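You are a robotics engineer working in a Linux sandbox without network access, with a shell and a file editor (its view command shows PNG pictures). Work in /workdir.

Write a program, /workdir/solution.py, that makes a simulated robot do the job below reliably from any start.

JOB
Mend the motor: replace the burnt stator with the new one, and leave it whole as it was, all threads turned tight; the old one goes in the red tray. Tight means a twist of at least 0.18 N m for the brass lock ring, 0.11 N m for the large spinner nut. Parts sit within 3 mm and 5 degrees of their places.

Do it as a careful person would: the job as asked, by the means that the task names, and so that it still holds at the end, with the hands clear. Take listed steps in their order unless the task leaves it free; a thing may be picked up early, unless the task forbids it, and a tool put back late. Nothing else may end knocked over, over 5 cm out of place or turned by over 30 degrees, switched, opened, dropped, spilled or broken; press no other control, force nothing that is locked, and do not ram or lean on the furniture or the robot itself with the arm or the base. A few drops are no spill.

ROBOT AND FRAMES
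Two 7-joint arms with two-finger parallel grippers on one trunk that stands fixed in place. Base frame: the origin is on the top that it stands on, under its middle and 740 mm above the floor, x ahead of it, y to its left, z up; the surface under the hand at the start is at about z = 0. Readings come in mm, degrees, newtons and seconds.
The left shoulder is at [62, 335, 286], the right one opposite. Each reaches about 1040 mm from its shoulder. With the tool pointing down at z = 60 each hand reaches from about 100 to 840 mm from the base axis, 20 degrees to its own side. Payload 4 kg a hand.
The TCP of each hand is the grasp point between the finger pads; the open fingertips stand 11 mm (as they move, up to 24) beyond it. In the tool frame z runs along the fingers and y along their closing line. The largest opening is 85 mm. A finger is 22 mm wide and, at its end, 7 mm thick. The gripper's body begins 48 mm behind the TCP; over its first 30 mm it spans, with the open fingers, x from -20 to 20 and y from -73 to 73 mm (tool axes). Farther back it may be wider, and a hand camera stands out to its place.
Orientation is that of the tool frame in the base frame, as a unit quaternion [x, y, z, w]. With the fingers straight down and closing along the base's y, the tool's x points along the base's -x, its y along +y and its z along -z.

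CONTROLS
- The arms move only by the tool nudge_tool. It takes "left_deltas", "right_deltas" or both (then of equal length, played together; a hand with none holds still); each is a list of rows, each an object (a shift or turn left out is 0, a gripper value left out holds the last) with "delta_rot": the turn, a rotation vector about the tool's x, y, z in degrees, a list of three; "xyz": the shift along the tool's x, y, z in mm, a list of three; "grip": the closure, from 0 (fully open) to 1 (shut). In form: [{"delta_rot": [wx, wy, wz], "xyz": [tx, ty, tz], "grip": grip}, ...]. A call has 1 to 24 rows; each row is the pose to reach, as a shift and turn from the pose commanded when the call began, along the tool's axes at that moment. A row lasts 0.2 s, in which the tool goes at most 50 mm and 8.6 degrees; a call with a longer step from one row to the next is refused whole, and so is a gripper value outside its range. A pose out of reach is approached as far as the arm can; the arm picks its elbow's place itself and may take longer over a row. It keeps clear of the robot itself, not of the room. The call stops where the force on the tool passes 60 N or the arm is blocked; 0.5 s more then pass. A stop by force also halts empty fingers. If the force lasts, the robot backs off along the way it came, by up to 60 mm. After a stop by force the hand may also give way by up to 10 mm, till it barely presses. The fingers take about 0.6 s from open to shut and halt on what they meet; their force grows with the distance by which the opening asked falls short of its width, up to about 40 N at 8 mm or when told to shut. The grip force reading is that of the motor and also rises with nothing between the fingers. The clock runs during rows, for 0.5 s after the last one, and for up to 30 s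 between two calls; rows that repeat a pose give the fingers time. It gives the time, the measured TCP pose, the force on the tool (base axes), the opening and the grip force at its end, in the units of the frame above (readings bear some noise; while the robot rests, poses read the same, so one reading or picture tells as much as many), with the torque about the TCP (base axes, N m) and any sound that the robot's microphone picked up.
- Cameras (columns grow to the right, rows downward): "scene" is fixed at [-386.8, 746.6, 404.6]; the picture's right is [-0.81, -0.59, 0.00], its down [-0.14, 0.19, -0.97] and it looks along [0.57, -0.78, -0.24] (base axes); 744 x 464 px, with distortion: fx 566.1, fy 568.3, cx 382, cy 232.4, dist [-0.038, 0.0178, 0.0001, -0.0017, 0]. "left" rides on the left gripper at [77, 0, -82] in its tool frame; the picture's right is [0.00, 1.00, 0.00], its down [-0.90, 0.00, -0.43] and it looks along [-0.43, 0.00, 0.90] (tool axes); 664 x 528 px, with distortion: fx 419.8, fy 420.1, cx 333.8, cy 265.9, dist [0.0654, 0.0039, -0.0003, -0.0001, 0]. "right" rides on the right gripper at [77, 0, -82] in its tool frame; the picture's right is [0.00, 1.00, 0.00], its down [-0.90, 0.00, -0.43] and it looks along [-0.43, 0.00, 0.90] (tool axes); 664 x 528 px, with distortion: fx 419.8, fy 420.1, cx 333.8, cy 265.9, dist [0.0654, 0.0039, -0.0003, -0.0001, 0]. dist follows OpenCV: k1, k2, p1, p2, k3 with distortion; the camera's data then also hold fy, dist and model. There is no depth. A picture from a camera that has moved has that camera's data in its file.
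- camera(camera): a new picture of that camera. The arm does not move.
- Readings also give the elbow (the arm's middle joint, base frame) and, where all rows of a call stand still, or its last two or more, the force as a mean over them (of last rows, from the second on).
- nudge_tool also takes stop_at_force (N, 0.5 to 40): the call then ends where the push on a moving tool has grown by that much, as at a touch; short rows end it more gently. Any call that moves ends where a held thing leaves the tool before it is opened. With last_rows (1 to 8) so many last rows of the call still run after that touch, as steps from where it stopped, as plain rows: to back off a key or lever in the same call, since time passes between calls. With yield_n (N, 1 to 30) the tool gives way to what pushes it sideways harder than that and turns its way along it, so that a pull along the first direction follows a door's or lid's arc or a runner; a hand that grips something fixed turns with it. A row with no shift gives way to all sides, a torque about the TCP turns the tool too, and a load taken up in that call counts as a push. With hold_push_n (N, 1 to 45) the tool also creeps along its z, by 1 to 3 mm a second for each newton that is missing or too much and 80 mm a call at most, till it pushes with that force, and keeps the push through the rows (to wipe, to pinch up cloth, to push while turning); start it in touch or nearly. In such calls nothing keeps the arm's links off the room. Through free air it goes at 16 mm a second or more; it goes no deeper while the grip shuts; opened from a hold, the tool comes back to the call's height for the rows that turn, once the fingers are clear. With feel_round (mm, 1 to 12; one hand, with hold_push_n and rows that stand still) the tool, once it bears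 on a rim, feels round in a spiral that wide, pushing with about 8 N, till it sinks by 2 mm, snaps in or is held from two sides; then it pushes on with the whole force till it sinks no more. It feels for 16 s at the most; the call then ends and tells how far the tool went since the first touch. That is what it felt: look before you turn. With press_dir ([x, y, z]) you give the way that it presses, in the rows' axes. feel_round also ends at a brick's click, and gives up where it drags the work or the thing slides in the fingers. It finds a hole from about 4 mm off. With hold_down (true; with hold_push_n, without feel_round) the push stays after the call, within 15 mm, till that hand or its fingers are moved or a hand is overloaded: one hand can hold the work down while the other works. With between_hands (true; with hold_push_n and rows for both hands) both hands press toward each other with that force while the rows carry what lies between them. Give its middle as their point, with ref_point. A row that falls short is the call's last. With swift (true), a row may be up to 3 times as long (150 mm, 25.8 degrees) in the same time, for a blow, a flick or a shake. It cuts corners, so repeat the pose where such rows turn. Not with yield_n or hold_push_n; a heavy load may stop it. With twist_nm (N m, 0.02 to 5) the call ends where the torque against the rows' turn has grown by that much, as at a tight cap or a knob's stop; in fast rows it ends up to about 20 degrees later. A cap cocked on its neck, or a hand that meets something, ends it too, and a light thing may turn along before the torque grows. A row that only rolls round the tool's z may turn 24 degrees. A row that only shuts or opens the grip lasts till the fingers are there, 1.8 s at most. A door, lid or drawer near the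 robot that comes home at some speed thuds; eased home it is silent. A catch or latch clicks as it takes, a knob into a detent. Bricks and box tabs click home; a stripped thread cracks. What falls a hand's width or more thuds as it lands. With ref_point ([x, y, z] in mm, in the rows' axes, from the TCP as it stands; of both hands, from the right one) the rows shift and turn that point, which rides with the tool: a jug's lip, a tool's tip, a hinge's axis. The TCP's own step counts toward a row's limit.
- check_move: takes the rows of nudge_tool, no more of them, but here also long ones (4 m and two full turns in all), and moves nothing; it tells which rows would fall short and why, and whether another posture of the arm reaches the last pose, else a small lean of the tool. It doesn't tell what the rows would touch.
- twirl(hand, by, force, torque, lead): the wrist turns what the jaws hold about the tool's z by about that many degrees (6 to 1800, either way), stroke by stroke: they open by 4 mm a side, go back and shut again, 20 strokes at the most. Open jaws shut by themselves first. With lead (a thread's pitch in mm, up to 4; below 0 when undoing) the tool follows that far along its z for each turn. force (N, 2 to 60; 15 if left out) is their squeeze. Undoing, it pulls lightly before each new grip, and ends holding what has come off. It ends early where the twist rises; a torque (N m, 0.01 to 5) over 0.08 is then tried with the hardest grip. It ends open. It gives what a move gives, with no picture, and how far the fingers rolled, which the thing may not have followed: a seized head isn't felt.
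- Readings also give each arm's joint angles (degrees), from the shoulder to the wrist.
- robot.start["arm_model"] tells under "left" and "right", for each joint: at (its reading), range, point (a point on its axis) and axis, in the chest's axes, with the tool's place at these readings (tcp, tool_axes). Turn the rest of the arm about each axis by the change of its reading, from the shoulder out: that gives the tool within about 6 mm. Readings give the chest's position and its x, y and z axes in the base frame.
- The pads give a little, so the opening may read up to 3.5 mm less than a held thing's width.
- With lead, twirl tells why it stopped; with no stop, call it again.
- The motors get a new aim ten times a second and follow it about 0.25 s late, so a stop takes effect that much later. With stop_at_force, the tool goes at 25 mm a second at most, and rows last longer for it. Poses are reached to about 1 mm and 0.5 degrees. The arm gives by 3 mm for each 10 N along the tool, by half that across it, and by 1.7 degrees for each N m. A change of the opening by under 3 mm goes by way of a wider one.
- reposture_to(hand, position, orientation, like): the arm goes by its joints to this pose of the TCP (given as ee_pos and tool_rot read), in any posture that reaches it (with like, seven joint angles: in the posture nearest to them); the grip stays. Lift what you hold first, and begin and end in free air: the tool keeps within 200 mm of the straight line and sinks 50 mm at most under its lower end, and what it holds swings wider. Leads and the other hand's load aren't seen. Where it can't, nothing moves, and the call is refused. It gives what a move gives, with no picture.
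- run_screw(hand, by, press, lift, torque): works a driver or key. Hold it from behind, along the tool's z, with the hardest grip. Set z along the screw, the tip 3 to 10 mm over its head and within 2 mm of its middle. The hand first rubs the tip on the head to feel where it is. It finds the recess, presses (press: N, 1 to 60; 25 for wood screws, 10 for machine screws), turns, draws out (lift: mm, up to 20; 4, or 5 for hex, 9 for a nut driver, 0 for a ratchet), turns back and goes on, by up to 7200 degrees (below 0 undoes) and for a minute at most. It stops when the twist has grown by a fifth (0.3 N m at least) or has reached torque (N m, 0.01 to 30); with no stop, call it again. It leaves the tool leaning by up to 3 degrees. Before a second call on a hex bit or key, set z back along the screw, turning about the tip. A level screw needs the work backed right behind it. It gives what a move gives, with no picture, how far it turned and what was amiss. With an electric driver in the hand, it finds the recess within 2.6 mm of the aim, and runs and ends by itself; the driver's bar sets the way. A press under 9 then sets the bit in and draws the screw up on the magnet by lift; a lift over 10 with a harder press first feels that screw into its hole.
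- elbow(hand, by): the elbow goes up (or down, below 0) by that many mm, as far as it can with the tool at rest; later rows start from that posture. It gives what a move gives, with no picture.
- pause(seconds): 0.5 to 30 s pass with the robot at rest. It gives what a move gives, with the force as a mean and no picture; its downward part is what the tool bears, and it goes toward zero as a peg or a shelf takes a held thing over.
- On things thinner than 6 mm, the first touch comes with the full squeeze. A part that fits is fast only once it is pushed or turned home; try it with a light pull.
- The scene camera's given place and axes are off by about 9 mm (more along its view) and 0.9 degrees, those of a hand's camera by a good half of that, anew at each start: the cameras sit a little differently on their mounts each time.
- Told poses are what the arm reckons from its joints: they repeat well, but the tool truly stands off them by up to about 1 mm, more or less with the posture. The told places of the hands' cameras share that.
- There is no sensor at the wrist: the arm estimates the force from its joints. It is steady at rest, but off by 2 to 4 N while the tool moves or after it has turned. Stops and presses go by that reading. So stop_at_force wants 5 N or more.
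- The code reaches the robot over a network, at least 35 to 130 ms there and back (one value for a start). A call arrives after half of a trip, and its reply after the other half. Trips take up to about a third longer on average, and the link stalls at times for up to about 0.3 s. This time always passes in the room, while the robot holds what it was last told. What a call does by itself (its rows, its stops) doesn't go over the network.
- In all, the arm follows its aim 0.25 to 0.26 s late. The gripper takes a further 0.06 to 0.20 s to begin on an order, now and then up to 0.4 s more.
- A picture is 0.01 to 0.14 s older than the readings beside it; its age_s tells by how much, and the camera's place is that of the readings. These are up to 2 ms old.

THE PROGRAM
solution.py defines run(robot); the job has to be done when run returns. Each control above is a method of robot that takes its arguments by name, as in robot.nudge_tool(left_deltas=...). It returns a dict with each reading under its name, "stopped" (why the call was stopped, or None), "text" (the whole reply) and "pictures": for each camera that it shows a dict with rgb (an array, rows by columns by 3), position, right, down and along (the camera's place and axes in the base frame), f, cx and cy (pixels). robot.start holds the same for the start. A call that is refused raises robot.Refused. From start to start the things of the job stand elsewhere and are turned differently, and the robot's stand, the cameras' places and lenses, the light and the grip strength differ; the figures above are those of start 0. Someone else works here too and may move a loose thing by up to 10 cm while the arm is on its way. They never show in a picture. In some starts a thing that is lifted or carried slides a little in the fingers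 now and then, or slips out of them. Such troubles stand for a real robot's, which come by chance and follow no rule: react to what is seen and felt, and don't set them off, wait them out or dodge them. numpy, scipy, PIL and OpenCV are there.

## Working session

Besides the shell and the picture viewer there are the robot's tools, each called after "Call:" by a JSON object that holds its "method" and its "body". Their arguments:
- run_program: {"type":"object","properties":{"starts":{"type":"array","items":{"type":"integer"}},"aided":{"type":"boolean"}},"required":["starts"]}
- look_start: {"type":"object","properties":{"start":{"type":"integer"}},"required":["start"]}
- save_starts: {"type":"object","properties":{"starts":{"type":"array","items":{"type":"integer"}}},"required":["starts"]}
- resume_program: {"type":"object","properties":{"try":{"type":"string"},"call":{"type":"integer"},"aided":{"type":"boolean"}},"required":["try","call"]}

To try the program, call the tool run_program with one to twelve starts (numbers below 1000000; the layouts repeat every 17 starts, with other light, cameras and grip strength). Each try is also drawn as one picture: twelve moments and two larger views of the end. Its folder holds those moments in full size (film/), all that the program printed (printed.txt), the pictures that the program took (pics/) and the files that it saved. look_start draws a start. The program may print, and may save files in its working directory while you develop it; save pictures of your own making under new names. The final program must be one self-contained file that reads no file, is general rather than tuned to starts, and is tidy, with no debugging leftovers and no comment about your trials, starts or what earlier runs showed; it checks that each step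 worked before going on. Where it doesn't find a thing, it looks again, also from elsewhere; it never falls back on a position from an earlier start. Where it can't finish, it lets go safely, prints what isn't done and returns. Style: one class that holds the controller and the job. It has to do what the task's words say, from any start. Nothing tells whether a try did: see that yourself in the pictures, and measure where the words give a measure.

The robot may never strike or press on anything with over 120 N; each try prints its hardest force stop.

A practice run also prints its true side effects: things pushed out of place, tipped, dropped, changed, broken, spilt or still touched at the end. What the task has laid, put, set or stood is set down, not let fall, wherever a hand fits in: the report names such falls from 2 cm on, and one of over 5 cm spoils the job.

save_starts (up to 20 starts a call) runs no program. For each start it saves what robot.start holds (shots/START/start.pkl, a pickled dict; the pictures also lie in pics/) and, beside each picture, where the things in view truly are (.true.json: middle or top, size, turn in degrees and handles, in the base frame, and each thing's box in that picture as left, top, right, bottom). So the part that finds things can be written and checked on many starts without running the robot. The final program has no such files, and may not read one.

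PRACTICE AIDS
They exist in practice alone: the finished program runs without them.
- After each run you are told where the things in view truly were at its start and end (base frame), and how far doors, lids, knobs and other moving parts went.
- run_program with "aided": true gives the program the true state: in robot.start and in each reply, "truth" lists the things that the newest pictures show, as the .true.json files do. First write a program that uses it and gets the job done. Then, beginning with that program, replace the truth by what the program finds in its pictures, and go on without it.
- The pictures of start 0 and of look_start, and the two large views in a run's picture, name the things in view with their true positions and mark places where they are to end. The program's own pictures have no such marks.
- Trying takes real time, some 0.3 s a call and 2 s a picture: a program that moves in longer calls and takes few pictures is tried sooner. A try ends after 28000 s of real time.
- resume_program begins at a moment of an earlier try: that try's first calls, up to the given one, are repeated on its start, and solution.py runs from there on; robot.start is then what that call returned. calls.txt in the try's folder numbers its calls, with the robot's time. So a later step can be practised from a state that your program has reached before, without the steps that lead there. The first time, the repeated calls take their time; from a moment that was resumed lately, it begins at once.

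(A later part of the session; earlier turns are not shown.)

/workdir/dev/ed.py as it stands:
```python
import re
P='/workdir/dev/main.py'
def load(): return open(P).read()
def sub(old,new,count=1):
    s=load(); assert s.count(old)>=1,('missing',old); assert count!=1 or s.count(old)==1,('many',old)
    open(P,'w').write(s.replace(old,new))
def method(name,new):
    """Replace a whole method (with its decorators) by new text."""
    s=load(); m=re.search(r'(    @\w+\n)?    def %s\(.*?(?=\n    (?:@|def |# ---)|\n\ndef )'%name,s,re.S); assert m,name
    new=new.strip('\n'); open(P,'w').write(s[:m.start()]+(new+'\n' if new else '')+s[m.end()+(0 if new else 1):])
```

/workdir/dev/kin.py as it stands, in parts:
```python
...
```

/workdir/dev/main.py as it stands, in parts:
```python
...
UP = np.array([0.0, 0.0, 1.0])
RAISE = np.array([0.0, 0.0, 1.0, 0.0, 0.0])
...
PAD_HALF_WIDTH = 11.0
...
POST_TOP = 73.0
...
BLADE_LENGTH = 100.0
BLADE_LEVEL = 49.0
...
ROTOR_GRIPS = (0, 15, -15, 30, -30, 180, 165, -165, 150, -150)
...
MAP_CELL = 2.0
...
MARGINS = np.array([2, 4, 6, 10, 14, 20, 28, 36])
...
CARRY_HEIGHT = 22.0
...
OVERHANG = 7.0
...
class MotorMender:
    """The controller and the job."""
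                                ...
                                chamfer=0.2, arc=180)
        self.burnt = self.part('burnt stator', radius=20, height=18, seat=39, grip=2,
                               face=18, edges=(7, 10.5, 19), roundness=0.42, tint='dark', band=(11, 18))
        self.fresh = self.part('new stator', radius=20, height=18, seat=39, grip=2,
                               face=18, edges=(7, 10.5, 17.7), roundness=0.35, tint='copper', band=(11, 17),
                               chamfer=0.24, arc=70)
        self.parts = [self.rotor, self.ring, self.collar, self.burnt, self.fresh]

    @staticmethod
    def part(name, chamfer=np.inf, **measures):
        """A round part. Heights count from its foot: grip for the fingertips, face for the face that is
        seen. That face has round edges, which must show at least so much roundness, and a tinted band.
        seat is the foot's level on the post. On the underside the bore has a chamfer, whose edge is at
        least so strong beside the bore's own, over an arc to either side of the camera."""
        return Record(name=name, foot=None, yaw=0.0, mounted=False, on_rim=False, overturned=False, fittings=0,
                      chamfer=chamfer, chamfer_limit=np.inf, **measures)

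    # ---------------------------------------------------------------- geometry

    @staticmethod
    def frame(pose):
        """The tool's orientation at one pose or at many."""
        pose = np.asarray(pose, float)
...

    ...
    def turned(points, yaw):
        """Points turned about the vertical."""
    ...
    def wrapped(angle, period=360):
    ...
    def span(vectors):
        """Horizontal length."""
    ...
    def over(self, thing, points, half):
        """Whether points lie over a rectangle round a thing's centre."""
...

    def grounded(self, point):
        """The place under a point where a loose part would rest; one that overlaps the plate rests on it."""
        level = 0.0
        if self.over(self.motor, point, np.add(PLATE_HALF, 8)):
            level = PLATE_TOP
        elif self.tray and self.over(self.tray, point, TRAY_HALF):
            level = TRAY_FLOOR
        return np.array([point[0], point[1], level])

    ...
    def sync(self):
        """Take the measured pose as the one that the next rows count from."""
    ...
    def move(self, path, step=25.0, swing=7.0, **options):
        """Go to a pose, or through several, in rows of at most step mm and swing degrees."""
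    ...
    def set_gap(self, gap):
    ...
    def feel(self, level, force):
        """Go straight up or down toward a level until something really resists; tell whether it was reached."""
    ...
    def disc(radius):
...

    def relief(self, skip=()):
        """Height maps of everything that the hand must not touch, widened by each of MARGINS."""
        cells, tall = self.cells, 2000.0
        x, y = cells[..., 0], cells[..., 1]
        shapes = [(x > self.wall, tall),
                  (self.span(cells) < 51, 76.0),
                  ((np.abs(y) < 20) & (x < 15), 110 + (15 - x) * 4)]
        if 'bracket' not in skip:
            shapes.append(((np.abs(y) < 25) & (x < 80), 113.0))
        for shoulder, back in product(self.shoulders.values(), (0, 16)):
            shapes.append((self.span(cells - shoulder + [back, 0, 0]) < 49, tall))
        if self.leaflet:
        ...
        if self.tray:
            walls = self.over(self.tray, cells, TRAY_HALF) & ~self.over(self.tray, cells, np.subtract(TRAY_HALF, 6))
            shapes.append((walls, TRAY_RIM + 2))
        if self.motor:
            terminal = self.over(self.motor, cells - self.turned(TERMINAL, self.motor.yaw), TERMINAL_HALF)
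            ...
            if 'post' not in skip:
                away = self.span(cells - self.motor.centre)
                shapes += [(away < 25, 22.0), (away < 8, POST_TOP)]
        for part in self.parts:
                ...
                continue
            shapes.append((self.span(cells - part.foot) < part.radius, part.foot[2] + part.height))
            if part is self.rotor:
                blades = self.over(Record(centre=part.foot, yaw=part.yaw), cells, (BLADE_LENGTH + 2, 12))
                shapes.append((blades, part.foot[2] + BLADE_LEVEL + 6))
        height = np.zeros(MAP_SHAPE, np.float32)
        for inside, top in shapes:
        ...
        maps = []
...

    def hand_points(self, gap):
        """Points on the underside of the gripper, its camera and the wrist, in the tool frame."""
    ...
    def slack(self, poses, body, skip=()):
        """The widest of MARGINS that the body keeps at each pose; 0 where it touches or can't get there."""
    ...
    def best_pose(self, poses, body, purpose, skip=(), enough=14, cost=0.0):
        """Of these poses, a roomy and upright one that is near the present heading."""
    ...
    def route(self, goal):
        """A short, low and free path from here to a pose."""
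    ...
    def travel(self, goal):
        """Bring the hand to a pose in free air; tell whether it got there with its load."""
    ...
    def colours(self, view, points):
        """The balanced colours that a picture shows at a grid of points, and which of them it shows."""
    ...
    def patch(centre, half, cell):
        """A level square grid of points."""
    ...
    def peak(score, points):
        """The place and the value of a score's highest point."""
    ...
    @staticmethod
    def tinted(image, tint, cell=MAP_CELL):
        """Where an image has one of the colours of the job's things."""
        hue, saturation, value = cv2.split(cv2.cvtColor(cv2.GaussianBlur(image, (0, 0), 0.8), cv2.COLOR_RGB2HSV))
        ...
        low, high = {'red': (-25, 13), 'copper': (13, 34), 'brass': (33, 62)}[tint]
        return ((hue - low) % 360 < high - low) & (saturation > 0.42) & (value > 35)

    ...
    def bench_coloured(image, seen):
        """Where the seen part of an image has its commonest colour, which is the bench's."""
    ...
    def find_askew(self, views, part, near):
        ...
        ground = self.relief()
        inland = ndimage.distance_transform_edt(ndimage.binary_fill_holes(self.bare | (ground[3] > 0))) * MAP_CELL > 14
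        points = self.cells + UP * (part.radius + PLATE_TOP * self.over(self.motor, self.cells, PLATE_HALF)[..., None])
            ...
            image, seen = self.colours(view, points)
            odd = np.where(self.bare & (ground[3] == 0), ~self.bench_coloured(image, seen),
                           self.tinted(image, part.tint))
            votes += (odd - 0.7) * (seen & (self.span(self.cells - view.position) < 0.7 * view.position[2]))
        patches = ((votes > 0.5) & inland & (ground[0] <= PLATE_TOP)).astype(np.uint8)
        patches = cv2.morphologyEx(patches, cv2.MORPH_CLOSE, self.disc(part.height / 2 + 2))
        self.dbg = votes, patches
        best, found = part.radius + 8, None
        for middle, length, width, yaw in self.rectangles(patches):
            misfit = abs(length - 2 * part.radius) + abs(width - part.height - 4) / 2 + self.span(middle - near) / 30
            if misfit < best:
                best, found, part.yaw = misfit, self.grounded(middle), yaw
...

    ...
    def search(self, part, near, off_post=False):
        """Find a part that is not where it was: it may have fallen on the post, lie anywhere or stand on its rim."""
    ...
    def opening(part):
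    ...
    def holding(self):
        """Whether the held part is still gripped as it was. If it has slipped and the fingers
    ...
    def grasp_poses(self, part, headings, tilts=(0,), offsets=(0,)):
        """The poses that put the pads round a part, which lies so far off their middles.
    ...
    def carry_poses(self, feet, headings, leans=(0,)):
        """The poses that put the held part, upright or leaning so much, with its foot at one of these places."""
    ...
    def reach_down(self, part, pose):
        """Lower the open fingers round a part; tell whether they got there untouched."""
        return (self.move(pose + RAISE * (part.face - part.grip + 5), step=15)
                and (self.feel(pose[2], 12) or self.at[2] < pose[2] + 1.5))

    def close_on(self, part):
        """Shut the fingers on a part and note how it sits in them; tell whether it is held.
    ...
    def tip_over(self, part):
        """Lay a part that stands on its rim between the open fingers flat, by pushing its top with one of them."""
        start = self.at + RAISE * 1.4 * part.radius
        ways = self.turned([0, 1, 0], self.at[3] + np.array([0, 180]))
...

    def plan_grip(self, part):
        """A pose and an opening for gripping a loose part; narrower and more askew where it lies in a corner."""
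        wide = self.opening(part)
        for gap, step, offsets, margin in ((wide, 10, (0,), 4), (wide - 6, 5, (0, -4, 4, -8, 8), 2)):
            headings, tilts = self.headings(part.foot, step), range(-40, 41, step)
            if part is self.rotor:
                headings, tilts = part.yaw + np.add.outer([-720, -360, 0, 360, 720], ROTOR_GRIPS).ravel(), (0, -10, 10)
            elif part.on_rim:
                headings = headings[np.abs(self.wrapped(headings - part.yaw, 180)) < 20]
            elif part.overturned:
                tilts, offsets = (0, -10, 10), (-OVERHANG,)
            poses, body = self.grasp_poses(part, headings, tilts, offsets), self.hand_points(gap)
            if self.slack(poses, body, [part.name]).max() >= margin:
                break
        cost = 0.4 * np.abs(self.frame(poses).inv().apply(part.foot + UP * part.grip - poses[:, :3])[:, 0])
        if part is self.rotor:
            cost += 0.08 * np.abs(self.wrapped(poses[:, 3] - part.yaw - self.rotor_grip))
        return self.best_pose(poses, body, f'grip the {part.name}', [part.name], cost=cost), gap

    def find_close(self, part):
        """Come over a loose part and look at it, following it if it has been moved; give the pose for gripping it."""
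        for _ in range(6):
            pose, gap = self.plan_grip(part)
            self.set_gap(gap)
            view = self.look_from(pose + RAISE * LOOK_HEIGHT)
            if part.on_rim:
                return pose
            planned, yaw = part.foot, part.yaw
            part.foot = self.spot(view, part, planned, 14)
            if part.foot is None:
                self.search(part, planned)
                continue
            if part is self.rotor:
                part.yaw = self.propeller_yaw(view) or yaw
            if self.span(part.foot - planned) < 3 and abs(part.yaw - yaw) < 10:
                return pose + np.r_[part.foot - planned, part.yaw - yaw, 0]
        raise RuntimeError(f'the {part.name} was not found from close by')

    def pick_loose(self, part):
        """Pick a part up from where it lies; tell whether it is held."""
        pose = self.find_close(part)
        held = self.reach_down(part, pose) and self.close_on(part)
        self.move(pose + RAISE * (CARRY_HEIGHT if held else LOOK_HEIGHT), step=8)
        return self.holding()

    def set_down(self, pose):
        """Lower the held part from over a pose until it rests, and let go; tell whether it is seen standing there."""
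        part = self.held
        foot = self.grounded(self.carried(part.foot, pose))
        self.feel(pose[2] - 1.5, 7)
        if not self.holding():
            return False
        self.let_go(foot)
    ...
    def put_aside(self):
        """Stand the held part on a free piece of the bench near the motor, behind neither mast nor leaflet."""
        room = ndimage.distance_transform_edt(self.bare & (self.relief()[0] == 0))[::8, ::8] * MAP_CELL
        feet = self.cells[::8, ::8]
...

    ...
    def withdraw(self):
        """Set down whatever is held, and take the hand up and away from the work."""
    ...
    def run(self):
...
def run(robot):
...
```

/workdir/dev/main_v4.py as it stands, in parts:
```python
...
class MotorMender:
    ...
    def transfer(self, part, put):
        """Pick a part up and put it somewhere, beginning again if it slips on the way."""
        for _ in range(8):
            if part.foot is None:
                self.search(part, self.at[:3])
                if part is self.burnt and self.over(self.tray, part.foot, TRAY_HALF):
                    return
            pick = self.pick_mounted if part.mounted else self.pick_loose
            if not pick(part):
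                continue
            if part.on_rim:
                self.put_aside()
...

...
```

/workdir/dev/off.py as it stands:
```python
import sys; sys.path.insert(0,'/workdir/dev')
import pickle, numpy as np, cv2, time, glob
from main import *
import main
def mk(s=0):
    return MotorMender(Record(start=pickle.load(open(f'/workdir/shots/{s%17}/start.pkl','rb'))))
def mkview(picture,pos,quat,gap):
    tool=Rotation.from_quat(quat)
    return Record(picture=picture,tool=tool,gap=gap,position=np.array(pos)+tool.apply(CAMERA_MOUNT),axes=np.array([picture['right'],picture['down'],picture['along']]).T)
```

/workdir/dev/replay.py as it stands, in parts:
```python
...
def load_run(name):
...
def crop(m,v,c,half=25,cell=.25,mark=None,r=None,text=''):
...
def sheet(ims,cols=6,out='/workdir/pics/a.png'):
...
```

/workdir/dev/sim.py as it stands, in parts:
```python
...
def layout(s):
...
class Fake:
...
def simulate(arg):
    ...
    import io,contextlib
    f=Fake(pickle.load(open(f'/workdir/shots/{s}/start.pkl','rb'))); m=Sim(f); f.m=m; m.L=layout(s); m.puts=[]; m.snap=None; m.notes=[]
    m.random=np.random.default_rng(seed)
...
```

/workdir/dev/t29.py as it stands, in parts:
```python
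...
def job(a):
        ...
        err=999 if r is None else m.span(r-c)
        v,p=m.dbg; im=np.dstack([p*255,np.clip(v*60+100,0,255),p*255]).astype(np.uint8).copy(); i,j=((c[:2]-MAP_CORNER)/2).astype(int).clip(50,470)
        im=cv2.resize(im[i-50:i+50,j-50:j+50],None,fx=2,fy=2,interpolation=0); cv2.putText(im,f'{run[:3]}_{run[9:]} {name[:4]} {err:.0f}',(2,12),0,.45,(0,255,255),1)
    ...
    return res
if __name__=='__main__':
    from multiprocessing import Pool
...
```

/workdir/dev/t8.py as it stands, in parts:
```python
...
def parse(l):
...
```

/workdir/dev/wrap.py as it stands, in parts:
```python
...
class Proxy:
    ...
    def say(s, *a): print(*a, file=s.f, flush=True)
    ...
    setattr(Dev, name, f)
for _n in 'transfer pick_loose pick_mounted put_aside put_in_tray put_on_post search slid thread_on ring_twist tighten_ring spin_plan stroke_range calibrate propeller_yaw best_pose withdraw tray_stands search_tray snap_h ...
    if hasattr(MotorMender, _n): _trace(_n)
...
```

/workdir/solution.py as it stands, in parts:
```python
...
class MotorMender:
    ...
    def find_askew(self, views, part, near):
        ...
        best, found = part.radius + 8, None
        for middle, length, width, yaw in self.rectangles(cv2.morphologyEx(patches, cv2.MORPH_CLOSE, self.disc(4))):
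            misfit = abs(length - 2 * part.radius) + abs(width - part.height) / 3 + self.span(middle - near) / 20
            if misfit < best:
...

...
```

View /workdir/pics/a.png

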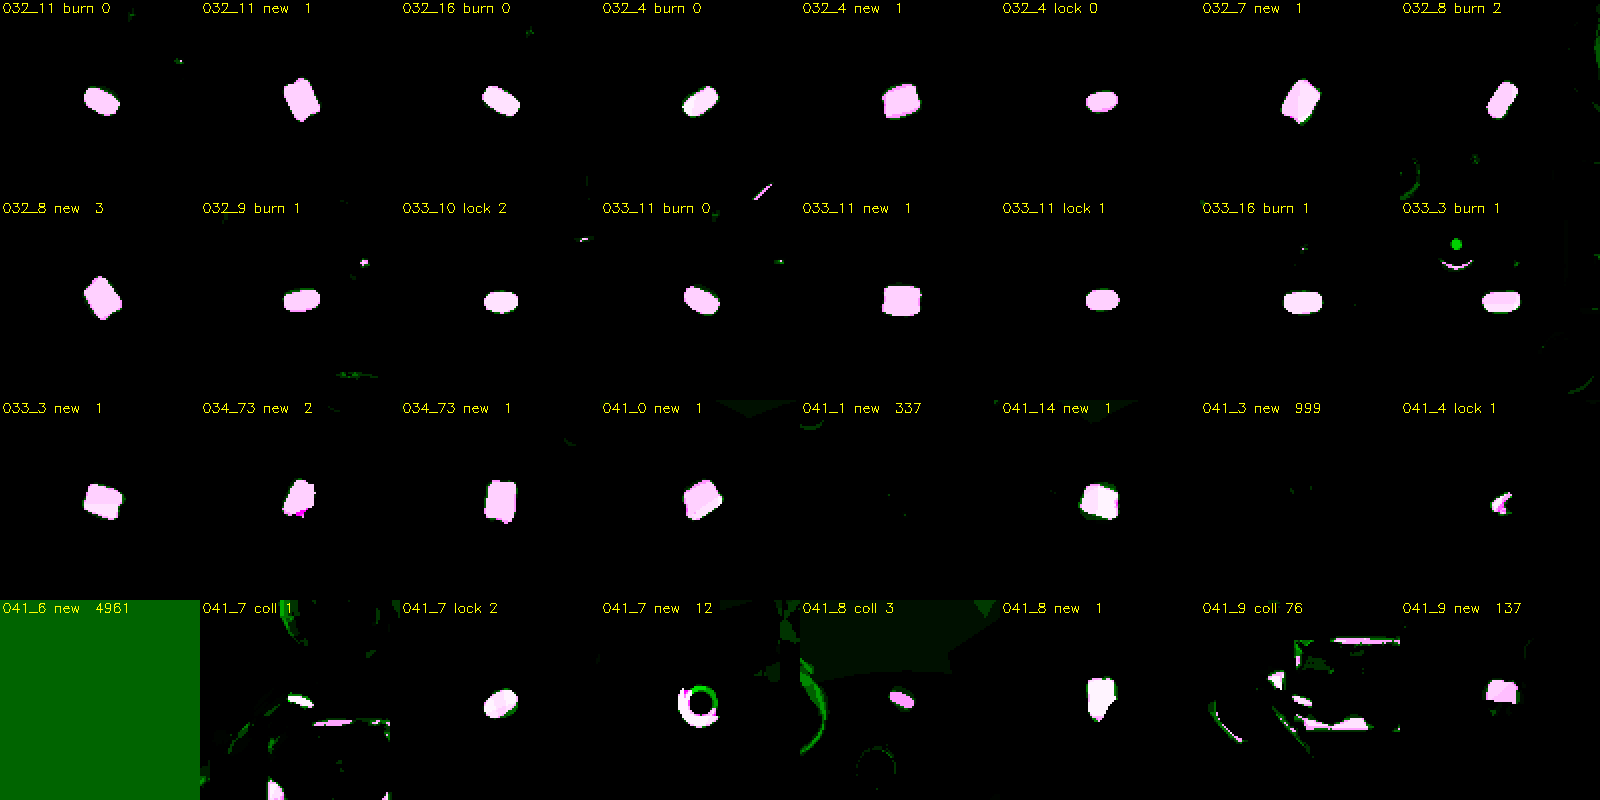

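```bash
cd /workdir/dev; export OMP_NUM_THREADS=1; python3 - <<'E'
from ed import *
sub('''            odd = np.where(self.bare & (ground[3] == 0), ~self.bench_coloured(image, seen),
                           self.tinted(image, part.tint))
''','''            tint = self.tinted(image, part.tint).astype(np.uint8)
            odd = np.where(self.bare & (ground[3] == 0), ~self.bench_coloured(image, seen),
                           cv2.morphologyEx(tint, cv2.MORPH_CLOSE, self.disc(0.7 * part.height)))
''')
sub("self.disc(part.height / 2 + 2))\n","self.disc(4))\n")
E
python3 t29.py 03 04; python3 - <<'E'
import pickle,glob
for f in sorted(glob.glob('/workdir/runs/041*/log.pkl')):
    L=pickle.load(open(f,'rb')); last=None
    for v in L['views'][8:]:
        e=v['truth'].get('rotor bell')
        if e:
            k=(e['centre'],e['tilt'])
            if last and (abs(k[0][0]-last[0][0])+abs(k[0][1]-last[0][1])>2): print(f[14:25],'pic',li,'->',v['index'],last,k)
            last=k; li=v['index']
E
grep -nE "^DROP|camera pic" ../runs/041_start6/log.txt | grep -A1 DROP | grep -v "^--" | paste - - | cut -c1-120;grep -nE "^DROP|camera pic" ../runs/041_start9/log.txt | grep -A1 DROP | grep -v "^--" | paste - - | cut -c1-120
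```

```text
041_start1 new stator pic 48 rel [-10.2  43.1  30. ] tilt 90 -> [151.3 339.    0. ] yaw 121 err 337
041_start3 new stator pic 28 rel [ 20.2 -31.5  30. ] tilt 90 -> None yaw 0 err 999
041_start6 new stator pic 75 rel [-3616.1 -3412.9  -720. ] tilt 90 -> [-162.1  148.3    0. ] yaw 98 err 4961
041_start7 new stator pic 69 rel [-87.1 -16.5   9. ] tilt 0 -> [-77.3 -23.8   0. ] yaw 53 err 12
041_start9 collar pic 66 rel [ 19.4 -56.   22. ] tilt 90 -> [-39.6  50.9  10. ] yaw 52 err 122
041_start9 new stator pic 81 rel [134.4 -39.   19. ] tilt 90 -> [  68.  -158.6    0. ] yaw 111 err 137
32 cases; <=4: 26 <=8: 26
041_start6/ pic 66 -> 67 ([214.0, -37.0, 34.0], 0) ([176.0, -42.0, 24.0], 90)
041_start6/ pic 68 -> 69 ([176.0, -42.0, 24.0], 90) ([196.0, -41.0, 31.0], 78)
041_start6/ pic 69 -> 70 ([196.0, -41.0, 31.0], 78) ([40.0, -75.0, 26.0], 116)
041_start6/ pic 71 -> 72 ([40.0, -75.0, 26.0], 116) ([43.0, -75.0, 28.0], 118)
041_start6/ pic 74 -> 75 ([43.0, -75.0, 28.0], 118) ([21.0, -83.0, 25.0], 113)
041_start7/ pic 32 -> 33 ([165.0, -118.0, 34.0], 0) ([166.0, -116.0, 34.0], 0)
041_start9/ pic 48 -> 52 ([182.0, -69.0, 34.0], 0) ([167.0, -64.0, 41.0], 40)
041_start9/ pic 52 -> 54 ([167.0, -64.0, 41.0], 40) ([121.0, -67.0, 24.0], 90)
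041_start9/ pic 61 -> 62 ([121.0, -67.0, 24.0], 90) ([133.0, -56.0, 24.0], 90)
041_start9/ pic 79 -> 80 ([133.0, -56.0, 24.0], 90) ([146.0, -119.0, 25.0], 113)
041_start9/ pic 100 -> 101 ([147.0, -118.0, 25.0], 113) ([159.0, -114.0, 25.0], 113)
041_start9/ pic 113 -> 114 ([159.0, -114.0, 25.0], 113) ([162.0, -113.0, 25.0], 113)
198:DROP lock ring [ 85.8 -82.4 138.6 -91.3   0. ] call 132	205:136 camera pic 15
395:DROP collar [131.5 -97.6 121.8 -81.3   0.6] call 241	402:245 camera pic 34
474:DROP new stator [128.7 -97.6 130.5 -81.2   0.1] call 283	481:287 camera pic 43
531:DROP collar [ 95.5 -77.4 144.  -88.5   0.1] call 314	538:318 camera pic 49
697:DROP new stator [120.4 -87.1 142.  -81.5   0.4] call 404	704:408 camera pic 64
798:DROP new stator [ 98.3 -67.  149.8 -84.    0.3] call 460	805:464 camera pic 75
204:DROP lock ring [185.3  67.3  95.7 -83.4  -0.1] call 138	211:142 camera pic 15
262:DROP collar [ 132.3  -23.8  154.6 -105.6   -0.1] call 170	269:174 camera pic 21
343:DROP new stator [ 135.2    1.7  153.2 -100.2    0.1] call 214	350:218 camera pic 30
401:DROP lock ring [152.9  60.1 136.  -88.3   0.1] call 246	408:250 camera pic 36
458:DROP collar [130.2 -20.3 154.7 -88.2   0.2] call 277	465:281 camera pic 42
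516:DROP new stator [134.4  11.9 151.9 -94.3   0.1] call 309	523:313 camera pic 48
598:DROP lock ring [173.8  74.2 107.5 -72.   -0. ] call 357	605:361 camera pic 56
656:DROP collar [ 116.8   32.3  149.9 -103.    -0.1] call 389	663:393 camera pic 62
772:DROP new stator [118.1  41.1 147.2 -88.1   0.1] call 454	779:458 camera pic 78
```

```bash
cd /workdir/dev; export OMP_NUM_THREADS=1; python3 seg2.py 041_start6 404 22;  python3 seg2.py 041_start9 309 22; cat > t30.py <<'E'
from replay import *
ims=[]
for r,I in (('041_start6',(64,65,66,67)),('041_start9',(48,49,50,52))):
    m,L,view=load_run(r)
    for i in I: ims.append(cv2.resize(view(i).picture['rgb'][:,:,::-1],(400,320)))
m,L,view=load_run('041_start3')
for i in (28,29,30,31):
    v=view(i); c=np.array([181,-31,30.]); im,_=m.colours(v,m.patch(c,40,2.)); t=m.tinted(im,'copper')
    im=np.clip(im*1.4,0,255).astype(np.uint8)[:,:,::-1].copy(); im2=im.copy(); im2[t]=255
    ims.append(cv2.resize(np.hstack([im,im2]),(400,320),interpolation=0))
sheet(ims,4)
E
python3 t30.py
```

```text
== 041_start6
DROP new stator [120.4 -87.1 142. -81.5 0.4] call 404 | > search new stator  | < best_pose [120.4 -87.1 200. -81.7 0. ] |  64 exp [ 130.3 -161.1 0. ] reach 252 d [85. 34.7] true ([215, -126, 9], 0, tilt, 0 |  64 exp [ 215.3 -126.4 0. ] reach 10 d [0.1 0. ] true ([215, -126, 9], 0, tilt, 0 | < best_pose [ 215.4 -126.4 24.4 -71.2 0. ] | 409 gap 53.9 |  65 exp [ 215.4 -126.4 -0. ] reach 14 d [-0.1 -0.1] true ([215, -126, 9], 0, tilt, 0 | 414 gap 39.7 |  66 exp [ 215.3 -126.5 0. ] reach 8 d [-2.9 -1. ] true ([213, -127, 9], 0, tilt, 0 | > search new stator  | < best_pose [ 215.3 -126.5 200. -71.2 0. ] |  67 exp [ 238.6 -197.9 0. ] reach 252 d [-24.5 71.2] true ([214, -127, 9], 0, tilt, 0 |  67 exp [ 214.1 -126.7 0. ] reach 10 d [-0.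 -0.] true ([214, -127, 9], 0, tilt, 0 | < best_pose [ 214.1 -126.7 24.4 -81.3 0. ] | 421 gap 53.9 |  68 exp [ 214.1 -126.7 0. ] reach 14 d [-0.2 -0.5] true ([214, -127, 9], 0, tilt, 0 | 426 gap 40.3 |  69 exp [ 213.9 -127.3 0. ] reach 8 d [-1.2 1.1] true ([213, -126, 9], 0, tilt, 0 | > put_aside | < best_pose [ 21.1 -149.5 24.7 -111.3 0.2] | 429 [155.8, -137.1, 54.7] F[2.0, -0.3, -0.3] gap 41.2  stopped in row 8 (left hand): the held thing left
== 041_start9
DROP new stator [134.4 11.9 151.9 -94.3 0.1] call 309 | > search new stator  | < best_pose [134.4 11.9 200. -76.8 0. ] |  48 exp [151.1 -62.8 0. ] reach 252 d [ 29.4 116.5] true ([181, 54, 9], 0, tilt, 0 |  48 exp [180.5 53.7 0. ] reach 10 d [ 0. -0.] true ([181, 54, 9], 0, tilt, 0 | < best_pose [ 187.5 56.7 26.8 -156.4 20. ] | 314 gap 54.4 | 317 [187.1, 56.8, 112.1] F[-0.3, -2.9, -0.1] gap 54.4  left hand out of reach, approached as far as the  |  49 exp [180.5 53.7 0. ] reach 14 d [-0.3 0.1] true None | 320 [187.6, 56.6, 42.4] F[1.4, -0.3, 1.9] gap 54.4  stopped in row 6 (left hand): the force on the to | 321 [186.9, 56.4, 40.9] F[1.3, 1.8, 1.7] gap 54.8  stopped in row 5 (left hand): the force on the to | 322 [188.6, 54.6, 36.1] F[-0.8, 2.2, 2.6] gap 55.5  stopped in row 5 (left hand): the force on the to | 324 gap 47.7 | 325 gap 54.0 | < best_pose [ 187.2 56.8 26.8 -156.5 20. ] |  50 exp [180.2 53.7 0. ] reach 14 d [ -0.3 -12.8] true None | < best_pose [ 187. 43.9 26.8 -157.5 20. ] |  51 exp [179.9 40.9 0. ] reach 14 d [-0.1 0.2] true None | 333 gap 40.0 |  52 exp [179.8 41.1 0. ] reach 8 d [-0. -1.2] true ([181, 40, 9], 0, tilt, 0 | > put_aside | < best_pose [ 43.5 -144.6 27.2 -127.5 19.9]
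```

View /workdir/pics/a.png

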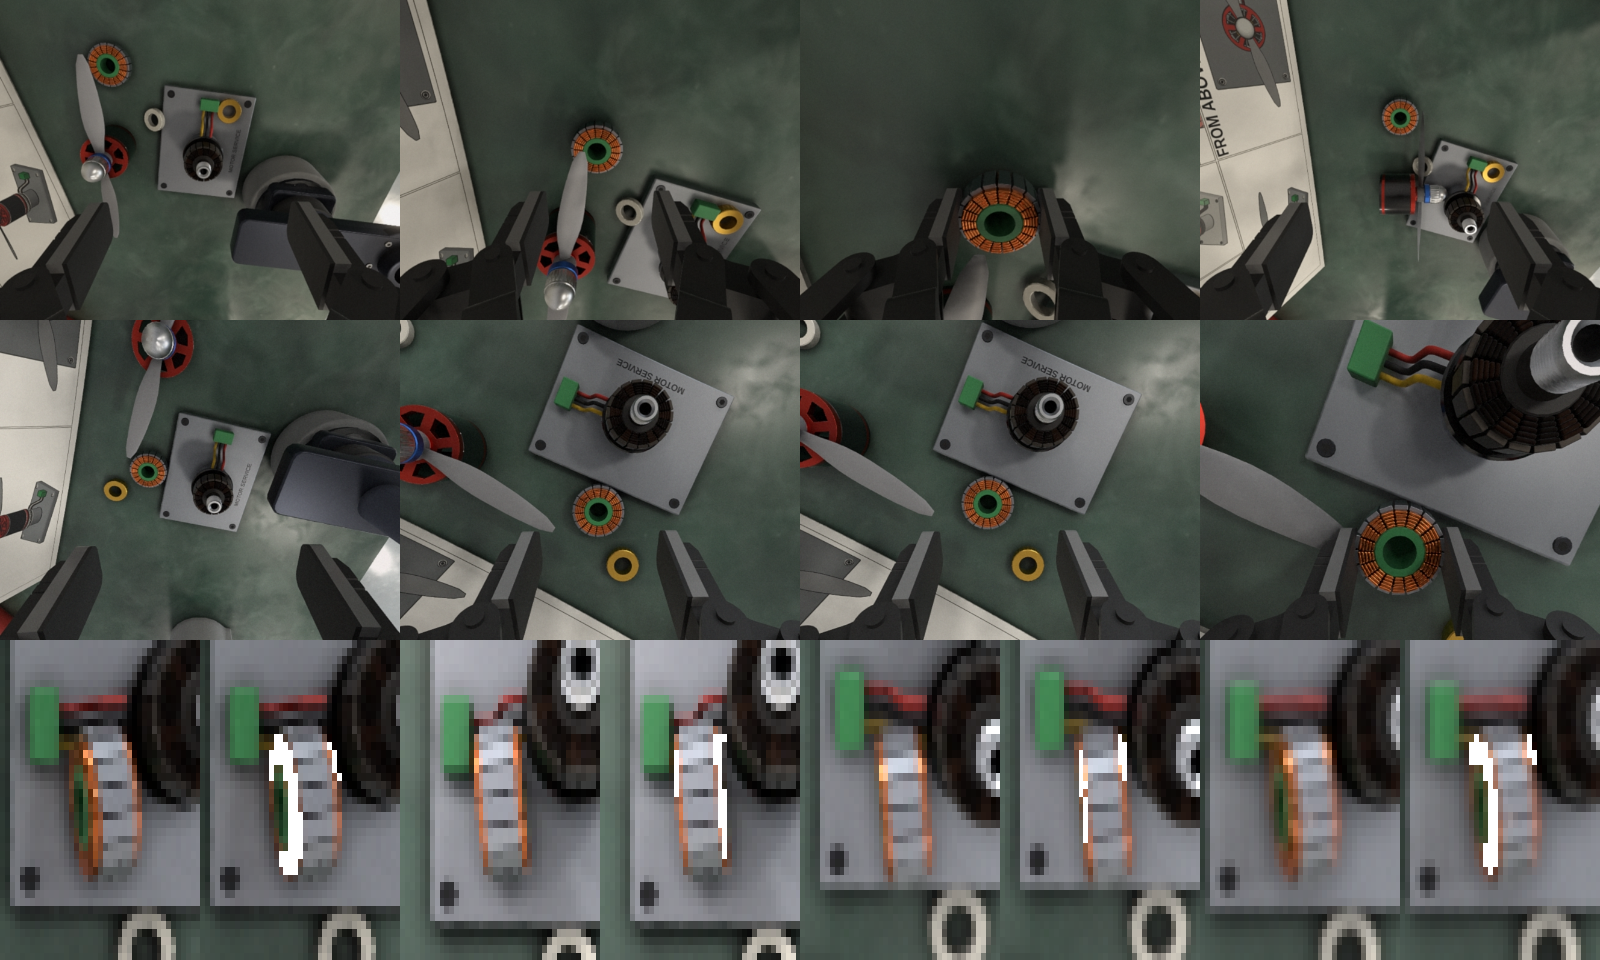

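```bash
cd /workdir/dev; export OMP_NUM_THREADS=1; grep -n "find_askew" -B60 ../runs/034_start73/log.txt | grep "camera pic" | head -10 | awk '{print $NF}' | tr '\n' ' '; cat > t30.py <<'E'
from replay import *
import sys
m,L,view=load_run('034_start73'); ims=[]
for z in (18,22,39):
  for i in range(19,25):
    v=view(i); c=m.motor.centre+UP*z
    im=crop(m,v,c,half=32,cell=.25,mark=c,r=22 if z<30 else 12,text=f'{i} z{z} {(v.position-c).round().astype(int)}'); ims.append(im)
sheet(ims,6)
E
python3 t30.py
```

```text
18 19 20 21 22 23 24 25 26 27 
```

View /workdir/pics/a.png

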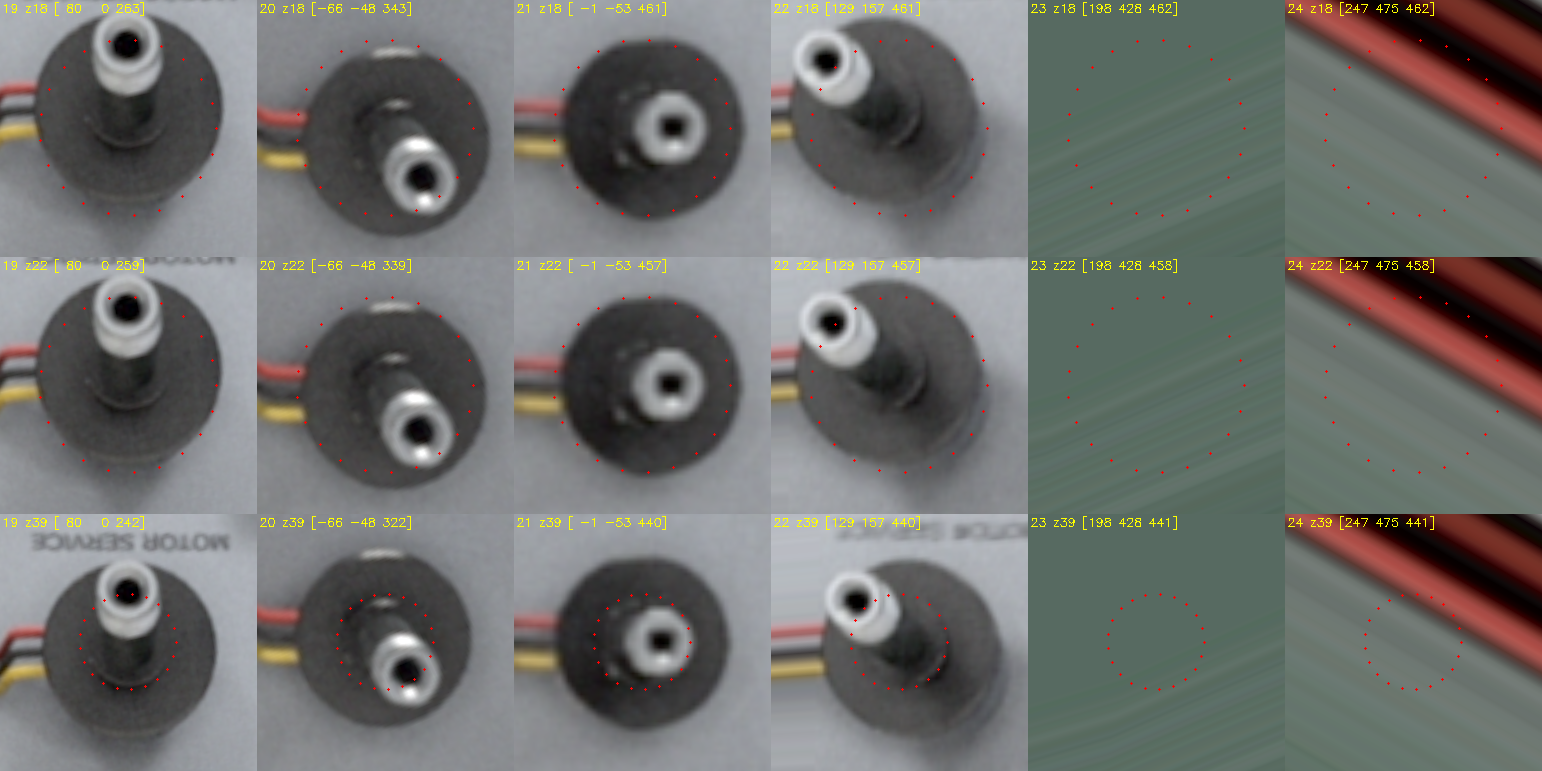

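```bash
cd /workdir/dev; export OMP_NUM_THREADS=1; python3 - <<'E'
from ed import *
sub("shapes += [(away < 25, 22.0), (away < 8, POST_TOP)]","shapes += [(away < 22, self.rotor.seat), (away < 8, POST_TOP)]")
sub('''        """Height maps of everything that the hand must not touch, widened by each of MARGINS."""
''','''        """Height maps of everything that the hand must not touch, widened by each of MARGINS.
        While the rotor is held, loose parts count as tall, so that its blades are not put over them."""
''')
sub('''            shapes.append((self.span(cells - part.foot) < part.radius, part.foot[2] + part.height))
            if part is self.rotor:
                blades = self.over(Record(centre=part.foot, yaw=part.yaw), cells, (BLADE_LENGTH + 2, 12))
                shapes.append((blades, part.foot[2] + BLADE_LEVEL + 6))
''','''            height = BLADE_LEVEL if self.held is self.rotor and not part.mounted else part.height
            shapes.append((self.span(cells - part.foot) < part.radius, part.foot[2] + height))
            if part is self.rotor:
                shapes.append((self.under_blades(cells, 2), part.foot[2] + BLADE_LEVEL + 6))
''')
sub('''    def grounded(self, point):
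''','''    def under_blades(self, points, margin):
        return self.over(Record(centre=self.rotor.foot, yaw=self.rotor.yaw), points, np.add((BLADE_LENGTH, 10), margin))

    def grounded(self, point):
''')
sub('''    def tinted(image, tint, cell=MAP_CELL):
''','''    def tinted(image, tint, cell=MAP_CELL, least_saturation=0.42):
''')
sub("(saturation > 0.42)","(saturation > least_saturation)")
sub("tint = self.tinted(image, part.tint).astype(np.uint8)","tint = self.tinted(image, part.tint, least_saturation=0.25).astype(np.uint8)")
sub('''        return Record(name=name, foot=None, yaw=0.0, mounted=False, on_rim=False, overturned=False, fittings=0,
                      chamfer=chamfer, chamfer_limit=np.inf, **measures)''','''        return Record(name=name, foot=None, yaw=0.0, mounted=False, on_rim=False, overturned=False, fittings=0,
                      failed_headings=[], chamfer=chamfer, chamfer_limit=np.inf, **measures)''')
sub('''        return (self.move(pose + RAISE * (part.face - part.grip + 5), step=15)
''','''        top = 2 * part.radius if part.on_rim else part.face
        return (self.move(pose + RAISE * (top - part.grip + 5), step=15)
''')
sub("start = self.at + RAISE * 1.4 * part.radius","start = self.grasp_poses(part, [self.at[3]])[0] + RAISE * 1.4 * part.radius")
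method('plan_grip','''
    def plan_grip(self, part):
        """A pose and an opening for gripping a loose part, or None if it is hemmed in. In a corner the
        grip is narrower and more askew, and a part that stands on its rim there is taken by its top."""
        for tight, step, offsets, margin in ((False, 10, (0,), 4), (True, 5, (0, -4, 4, -8, 8), 2)):
            shape, headings, tilts = part, self.headings(part.foot, step), range(-40, 41, step)
            if part is self.rotor:
                headings = part.yaw + np.add.outer([-720, -360, 0, 360, 720], ROTOR_GRIPS).ravel()
                tilts = range(-20, 21, 10) if tight else (0, -10, 10)
            elif part.on_rim:
                headings = headings[np.abs(self.wrapped(headings - part.yaw, 180)) < 20]
                if tight:
                    top = 2 * part.radius
                    shape = Record(foot=part.foot, radius=part.height / 2 + 2, grip=top - 12, face=top)
            elif part.overturned:
                tilts, offsets = (0, -10, 10), (-OVERHANG,)
            gap = self.opening(shape) - 6 * tight
            poses, body = self.grasp_poses(shape, headings, tilts, offsets), self.hand_points(gap)
            if self.slack(poses, body, [part.name]).max() >= margin:
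                cost = 0.4 * np.abs(self.frame(poses).inv().apply(part.foot + UP * shape.grip - poses[:, :3])[:, 0])
                cost += 10 * (np.abs(self.wrapped(poses[:, 3:4] - part.failed_headings, 180)) < 25).sum(1)
                return self.best_pose(poses, body, f'grip the {part.name}', [part.name], cost=cost), gap
        return None

    def drag_clear(self, part):
        """Slide a small part that is hemmed in toward freer ground, with the shut fingertips lightly on its top."""
        if part is self.rotor:
            raise RuntimeError('there is no room to grip the rotor')
        room = ndimage.distance_transform_edt(np.abs(self.relief([part.name, 'bracket'])[0] - part.foot[2]) < 5)
        way = self.peak(room * (np.abs(self.span(self.cells - part.foot) - 22) < 10), self.cells)[0] - part.foot
        slide = np.r_[way[:2], 0, 0, 0]
        touch = UP * part.face + slide[:3] * 0.6 * part.radius / self.span(slide)
        tips = Record(foot=part.foot + (UP * 2 * part.radius if part.on_rim else touch), radius=0, grip=0, face=0)
        poses = self.grasp_poses(tips, self.headings(part.foot), range(-40, 41, 10), (0, -PAD_HALF_WIDTH, PAD_HALF_WIDTH))
        body = self.hand_points(0)
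        pose = self.best_pose(poses, body, f'reach the {part.name}', [part.name],
                              cost=100.0 * (self.slack(poses + slide, body, [part.name]) == 0))
        self.set_gap(0)
        self.travel(pose + RAISE * CARRY_HEIGHT)
        self.feel(pose[2] - 8, 7)
        self.move([self.at - RAISE * 2, self.at - RAISE * 2 + slide], step=2, stop_at_force=25)
        self.sync()
        self.search(part, part.foot + way, off_post=True)
''')
sub('''        for _ in range(6):
            pose, gap = self.plan_grip(part)
            self.set_gap(gap)
''','''        for _ in range(8):
            if part is not self.rotor and self.under_blades(part.foot, part.radius + 10):
                self.transfer(self.rotor, self.put_aside)
            if not (plan := self.plan_grip(part)):
                self.drag_clear(part)
                continue
            pose, gap = plan
            self.set_gap(gap)
''')
sub('''        """Come over a loose part and look at it, following it if it has been moved; give the pose for gripping it."""''',
'''        """Come over a loose part and look at it, following it if it has been moved; give the pose for gripping it.
        If it lies under the blades, the rotor is put elsewhere first."""''')
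method('pick_loose','''
    def pick_loose(self, part):
        """Pick a part up from where it lies; tell whether it is held."""
        pose = self.find_close(part)
        if self.reach_down(part, pose) and self.close_on(part):
            if self.feel(pose[2] + CARRY_HEIGHT, 15) or not self.holding():
                part.failed_headings = []
                return self.holding()
            self.held = None
            self.set_gap(self.opening(part))
        part.failed_headings.append(pose[3])
        self.search(part, part.foot, off_post=True)
        return False
''')
E
python3 t29.py 03 04; sed -i '/self.dbg = /d' main.py; sed -i 's/v,p=m.dbg; /v,p=np.zeros((2,525,625)); /' t29.py
cat > t31.py <<'E'
"""Where round the motor can a fallen part be gripped or dragged?"""
from sim import *
import io,contextlib,copy
class Done(Exception): pass
class S(Sim):
    def transfer(s,part,put):
        if put==s.put_on_post and part.name==s.want: raise Done
        return super().transfer(part,put)
def job(a):
    s,name=a
    f=Fake(pickle.load(open(f'/workdir/shots/{s}/start.pkl','rb'))); m=S(f); f.m=m; m.L=layout(s); m.puts=[]; m.snap=None; m.notes=[]; m.want=name
    try: m.run()
    except Done: pass
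    part=next(p for p in m.parts if p.name==name); part.foot=None
    h=m.relief([name,'bracket','rotor'])[0]; g=np.random.default_rng(s); out=[]; n=[0,0,0,0]
    m.search=lambda p,near,**k: setattr(p,'foot',m.grounded(near))
    state=([copy.deepcopy(p) for p in m.parts],m.at.copy(),m.axes,dict(f.r))
    while sum(n)<25:
        for p,q in zip(m.parts,state[0]): vars(p).update(copy.deepcopy(vars(q)))
        m.at,m.axes,f.r,m.held,m.gap=state[1].copy(),state[2],dict(state[3]),None,50
        q=m.grounded(m.motor.centre+m.turned([g.uniform(34,130),0,0],g.uniform(0,360)))
        if (h[m.span(m.cells-q)<part.radius-2]>q[2]).any() or m.span(q-m.rotor.foot)<25+part.radius: continue
        part.foot=q; r0=m.rotor.foot.copy()
        if not m.under_blades(q,part.radius+10) and m.plan_grip(part): n[0]+=1; continue
        try:
            m.find_close(part); k=1 if m.span(part.foot-q)<1 else 2; n[k]+=1
            if m.under_blades(part.foot,part.radius+10): out.append(f'   still under {q}')
        except RuntimeError as e: n[3]+=1; out.append(f'   {q} rel {q-m.motor.centre} -> {part.foot} {e}')
    return f'{s} {name} grip/rotor/drag/fail {n}\n'+'\n'.join(out)
if __name__=='__main__':
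    from multiprocessing import Pool
    cv2.setNumThreads(0)
    with Pool(2) as P:
        for r in P.imap(job,[(0,'lock ring'),(3,'new stator'),(6,'collar'),(9,'new stator'),(13,'lock ring'),(14,'collar')]): print(r.strip(),flush=True)
E
time python3 t31.py
```

```text
041_start1 new stator pic 48 rel [-10.2  43.1  30. ] tilt 90 -> [-8.7 39.  10. ] yaw 41 err 4
041_start6 new stator pic 75 rel [-3616.1 -3412.9  -720. ] tilt 90 -> [-162.1  148.3    0. ] yaw 98 err 4961
041_start7 lock ring pic 51 rel [ 83.9 124.5  12. ] tilt 90 -> [  4.9 -33.5  10. ] yaw 90 err 177
041_start7 new stator pic 69 rel [-87.1 -16.5   9. ] tilt 0 -> [-77.9 -23.4   0. ] yaw 52 err 11
041_start9 collar pic 66 rel [ 19.4 -56.   22. ] tilt 90 -> [-39.6  50.9  10. ] yaw 52 err 122
041_start9 new stator pic 81 rel [134.4 -39.   19. ] tilt 90 -> [  68.  -158.6    0. ] yaw 111 err 137
32 cases; <=4: 26 <=8: 27
0 lock ring grip/rotor/drag/fail [20, 4, 0, 1]
   [82. -4.  0.] rel [-78.  96.   0.] -> [82. -4.  0.] there is no room to reach the lock ring
3 new stator grip/rotor/drag/fail [21, 4, 0, 0]
6 collar grip/rotor/drag/fail [14, 4, 1, 6]
   [63. 21. 10.] rel [-47.  71.  10.] -> [63. 21. 10.] there is no room to reach the collar
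   [62. 37.  0.] rel [-48.  87.   0.] -> [62. 37.  0.] there is no room to reach the collar
   [ 66. -32.  10.] rel [-44.  18.  10.] -> [ 66. -32.  10.] there is no room to reach the collar
   [72. 32.  0.] rel [-38.  82.   0.] -> [72. 32.  0.] there is no room to reach the collar
   [113. -10.  10.] rel [ 3. 40. 10.] -> [84. -8. 10.] there is no room to reach the collar
   [109.  -2.  10.] rel [-1. 48. 10.] -> [84. -8. 10.] there is no room to reach the collar
9 new stator grip/rotor/drag/fail [20, 4, 1, 0]
13 lock ring grip/rotor/drag/fail [21, 3, 0, 1]
   [ 95. -15.   0.] rel [35. 85.  0.] -> [ 95. -15.   0.] there is no room to reach the lock ring
14 collar grip/rotor/drag/fail [23, 2, 0, 0]
real	1m42.639s
user	3m19.191s
sys	0m3.411s
```

```bash
cd /workdir/dev; export OMP_NUM_THREADS=1; python3 - <<'E'
from ed import *
sub("failed_headings=[], chamfer","misses=np.zeros((0, 5)), chamfer")
sub("poses[:, 3:4] - part.failed_headings, 180)","poses[:, 3:4] - part.misses[:, 3], 180)")
sub("part.failed_headings = []","part.misses = np.zeros((0, 5))")
sub("part.failed_headings.append(pose[3])","part.misses = np.vstack([part.misses, pose])")
sub('''            misfit = abs(length - 2 * part.radius) + abs(width - part.height - 4) / 2 + self.span(middle - near) / 30
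''','''            misfit = (abs(length - 2 * part.radius) + abs(width - part.height - 4) / 2 + self.span(middle - near) / 30
                      + 5 * (self.span(part.misses[:, :3] - middle) < 25).sum())
''')
sub('''        """Pick a part up from where it lies; tell whether it is held."""''','''        """Pick a part up from where it lies; tell whether it is held. A grip that misses is noted and avoided."""''')
method('drag_clear','''
    def drag_clear(self, part):
        """Slide a small part that is hemmed in toward freer ground, with the shut fingertips lightly on its top."""
        if part is self.rotor:
            raise RuntimeError('there is no room to grip the rotor')
        level = self.depth_in(np.abs(self.relief([part.name, 'bracket'])[0] - part.foot[2]) < 5)
        room = np.minimum(level, part.radius + 8) + 0.5 * np.minimum(self.depth_in(self.relief()[0] <= POST_TOP), 90)
        goal, _ = self.peak(room * (np.abs(self.span(self.cells - part.foot) - 22) < 8), self.cells)
        slide = np.r_[goal[:2] - part.foot[:2], 0, 0, 0]
        touch = UP * part.face + slide[:3] * 0.6 * part.radius / self.span(slide)
        tips = Record(foot=part.foot + (UP * 2 * part.radius if part.on_rim else touch), radius=0, grip=0, face=0)
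        poses = self.grasp_poses(tips, self.headings(goal), range(-40, 41, 10), (0, -PAD_HALF_WIDTH, PAD_HALF_WIDTH))
        body = self.hand_points(0)
        pose = self.best_pose(poses, body, f'reach the {part.name}', [part.name],
                              cost=100.0 * (self.slack(poses + slide, body, [part.name]) == 0))
        self.set_gap(0)
        self.travel(pose + RAISE * CARRY_HEIGHT)
        self.feel(pose[2] - 8, 7)
        self.move([self.at - RAISE * 2, self.at - RAISE * 2 + slide], step=2, stop_at_force=25)
        self.sync()
        part.misses = np.vstack([part.misses, pose])
        self.search(part, goal, off_post=True)
''')
sub('''    def relief(self, skip=()):
''','''    @staticmethod
    def depth_in(mask):
        """How far each cell of the map lies inside a mask."""
        return ndimage.distance_transform_edt(mask) * MAP_CELL

    def relief(self, skip=()):
''')
sub("inland = ndimage.distance_transform_edt(ndimage.binary_fill_holes(self.bare | (ground[3] > 0))) * MAP_CELL > 14","inland = self.depth_in(ndimage.binary_fill_holes(self.bare | (ground[3] > 0))) > 14")
sub("room = ndimage.distance_transform_edt(self.bare & (self.relief()[0] == 0))[::8, ::8] * MAP_CELL","room = self.depth_in(self.bare & (self.relief()[0] == 0))[::8, ::8]")
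E
time python3 t31.py
cat > e10.py <<'E'

_transfer = MotorMender.transfer
def drop(s):
    part, g = s.held, s.dice
    if abs(s.grasp[4]) > 3:
        s.put_aside(); return False
    seat = s.motor.centre + UP * (POST_TOP + 8)
    pose = s.best_pose(s.carry_poses([seat], s.headings(seat, 5)), s.body(s.opening(part)), 'x', ['post'])
    path = s.route(pose); r = s.span(path[:, :3] - seat); k = int(np.argmax(r < g.uniform(8, 80)))
    s.move(path[:k + 1], step=18)
    s.set_gap(2 * part.radius + 8); s.move(s.at + 40 * RAISE); s.set_gap(0)
    s.robot.say('DROP', part.name, s.at, 'call', s.robot.n)
    s.holding()
    return True
def transfer(s, part, put):
    if put == s.put_on_post and part is not s.rotor:
        s.dice = np.random.default_rng(int(abs(s.white[0]) * 1e6) + part.seat)
        for k in range(3):
            _transfer(s, part, lambda: drop(s)); n = s.robot.n
            try:
                _transfer(s, part, s.put_aside if k < 2 else put); s.robot.say('RESULT ok', part.name, s.robot.n - n)
            except (RuntimeError, ValueError) as e:
                s.robot.say('RESULT FAIL', part.name, s.robot.n - n, e); print('FAIL', e); s.withdraw(); return
        return
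    return _transfer(s, part, put)
MotorMender.transfer = transfer
def tighten_ring(s): raise RuntimeError('end')
MotorMender.tighten_ring = tighten_ring
E
sed -i "s/ turn_over upside_down/ drag_clear turn_over upside_down/" wrap.py
cat main.py e10.py wrap.py > ../solution.py; python3 -c "import ast;ast.parse(open('/workdir/solution.py').read())"
```

```text
0 lock ring grip/rotor/drag/fail [20, 4, 0, 1]
   [82. -4.  0.] rel [-78.  96.   0.] -> [82. -4.  0.] there is no room to reach the lock ring
3 new stator grip/rotor/drag/fail [21, 4, 0, 0]
6 collar grip/rotor/drag/fail [14, 4, 3, 4]
   [63. 21. 10.] rel [-47.  71.  10.] -> [63. 21. 10.] there is no room to reach the collar
   [62. 37.  0.] rel [-48.  87.   0.] -> [62. 37.  0.] there is no room to reach the collar
   [ 66. -32.  10.] rel [-44.  18.  10.] -> [ 66. -32.  10.] there is no room to reach the collar
   [72. 32.  0.] rel [-38.  82.   0.] -> [72. 32.  0.] there is no room to reach the collar
9 new stator grip/rotor/drag/fail [20, 4, 1, 0]
13 lock ring grip/rotor/drag/fail [21, 3, 0, 1]
   [ 95. -15.   0.] rel [35. 85.  0.] -> [ 95. -15.   0.] there is no room to reach the lock ring
14 collar grip/rotor/drag/fail [23, 2, 0, 0]
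real	2m20.659s
user	4m21.058s
sys	0m3.392s
```

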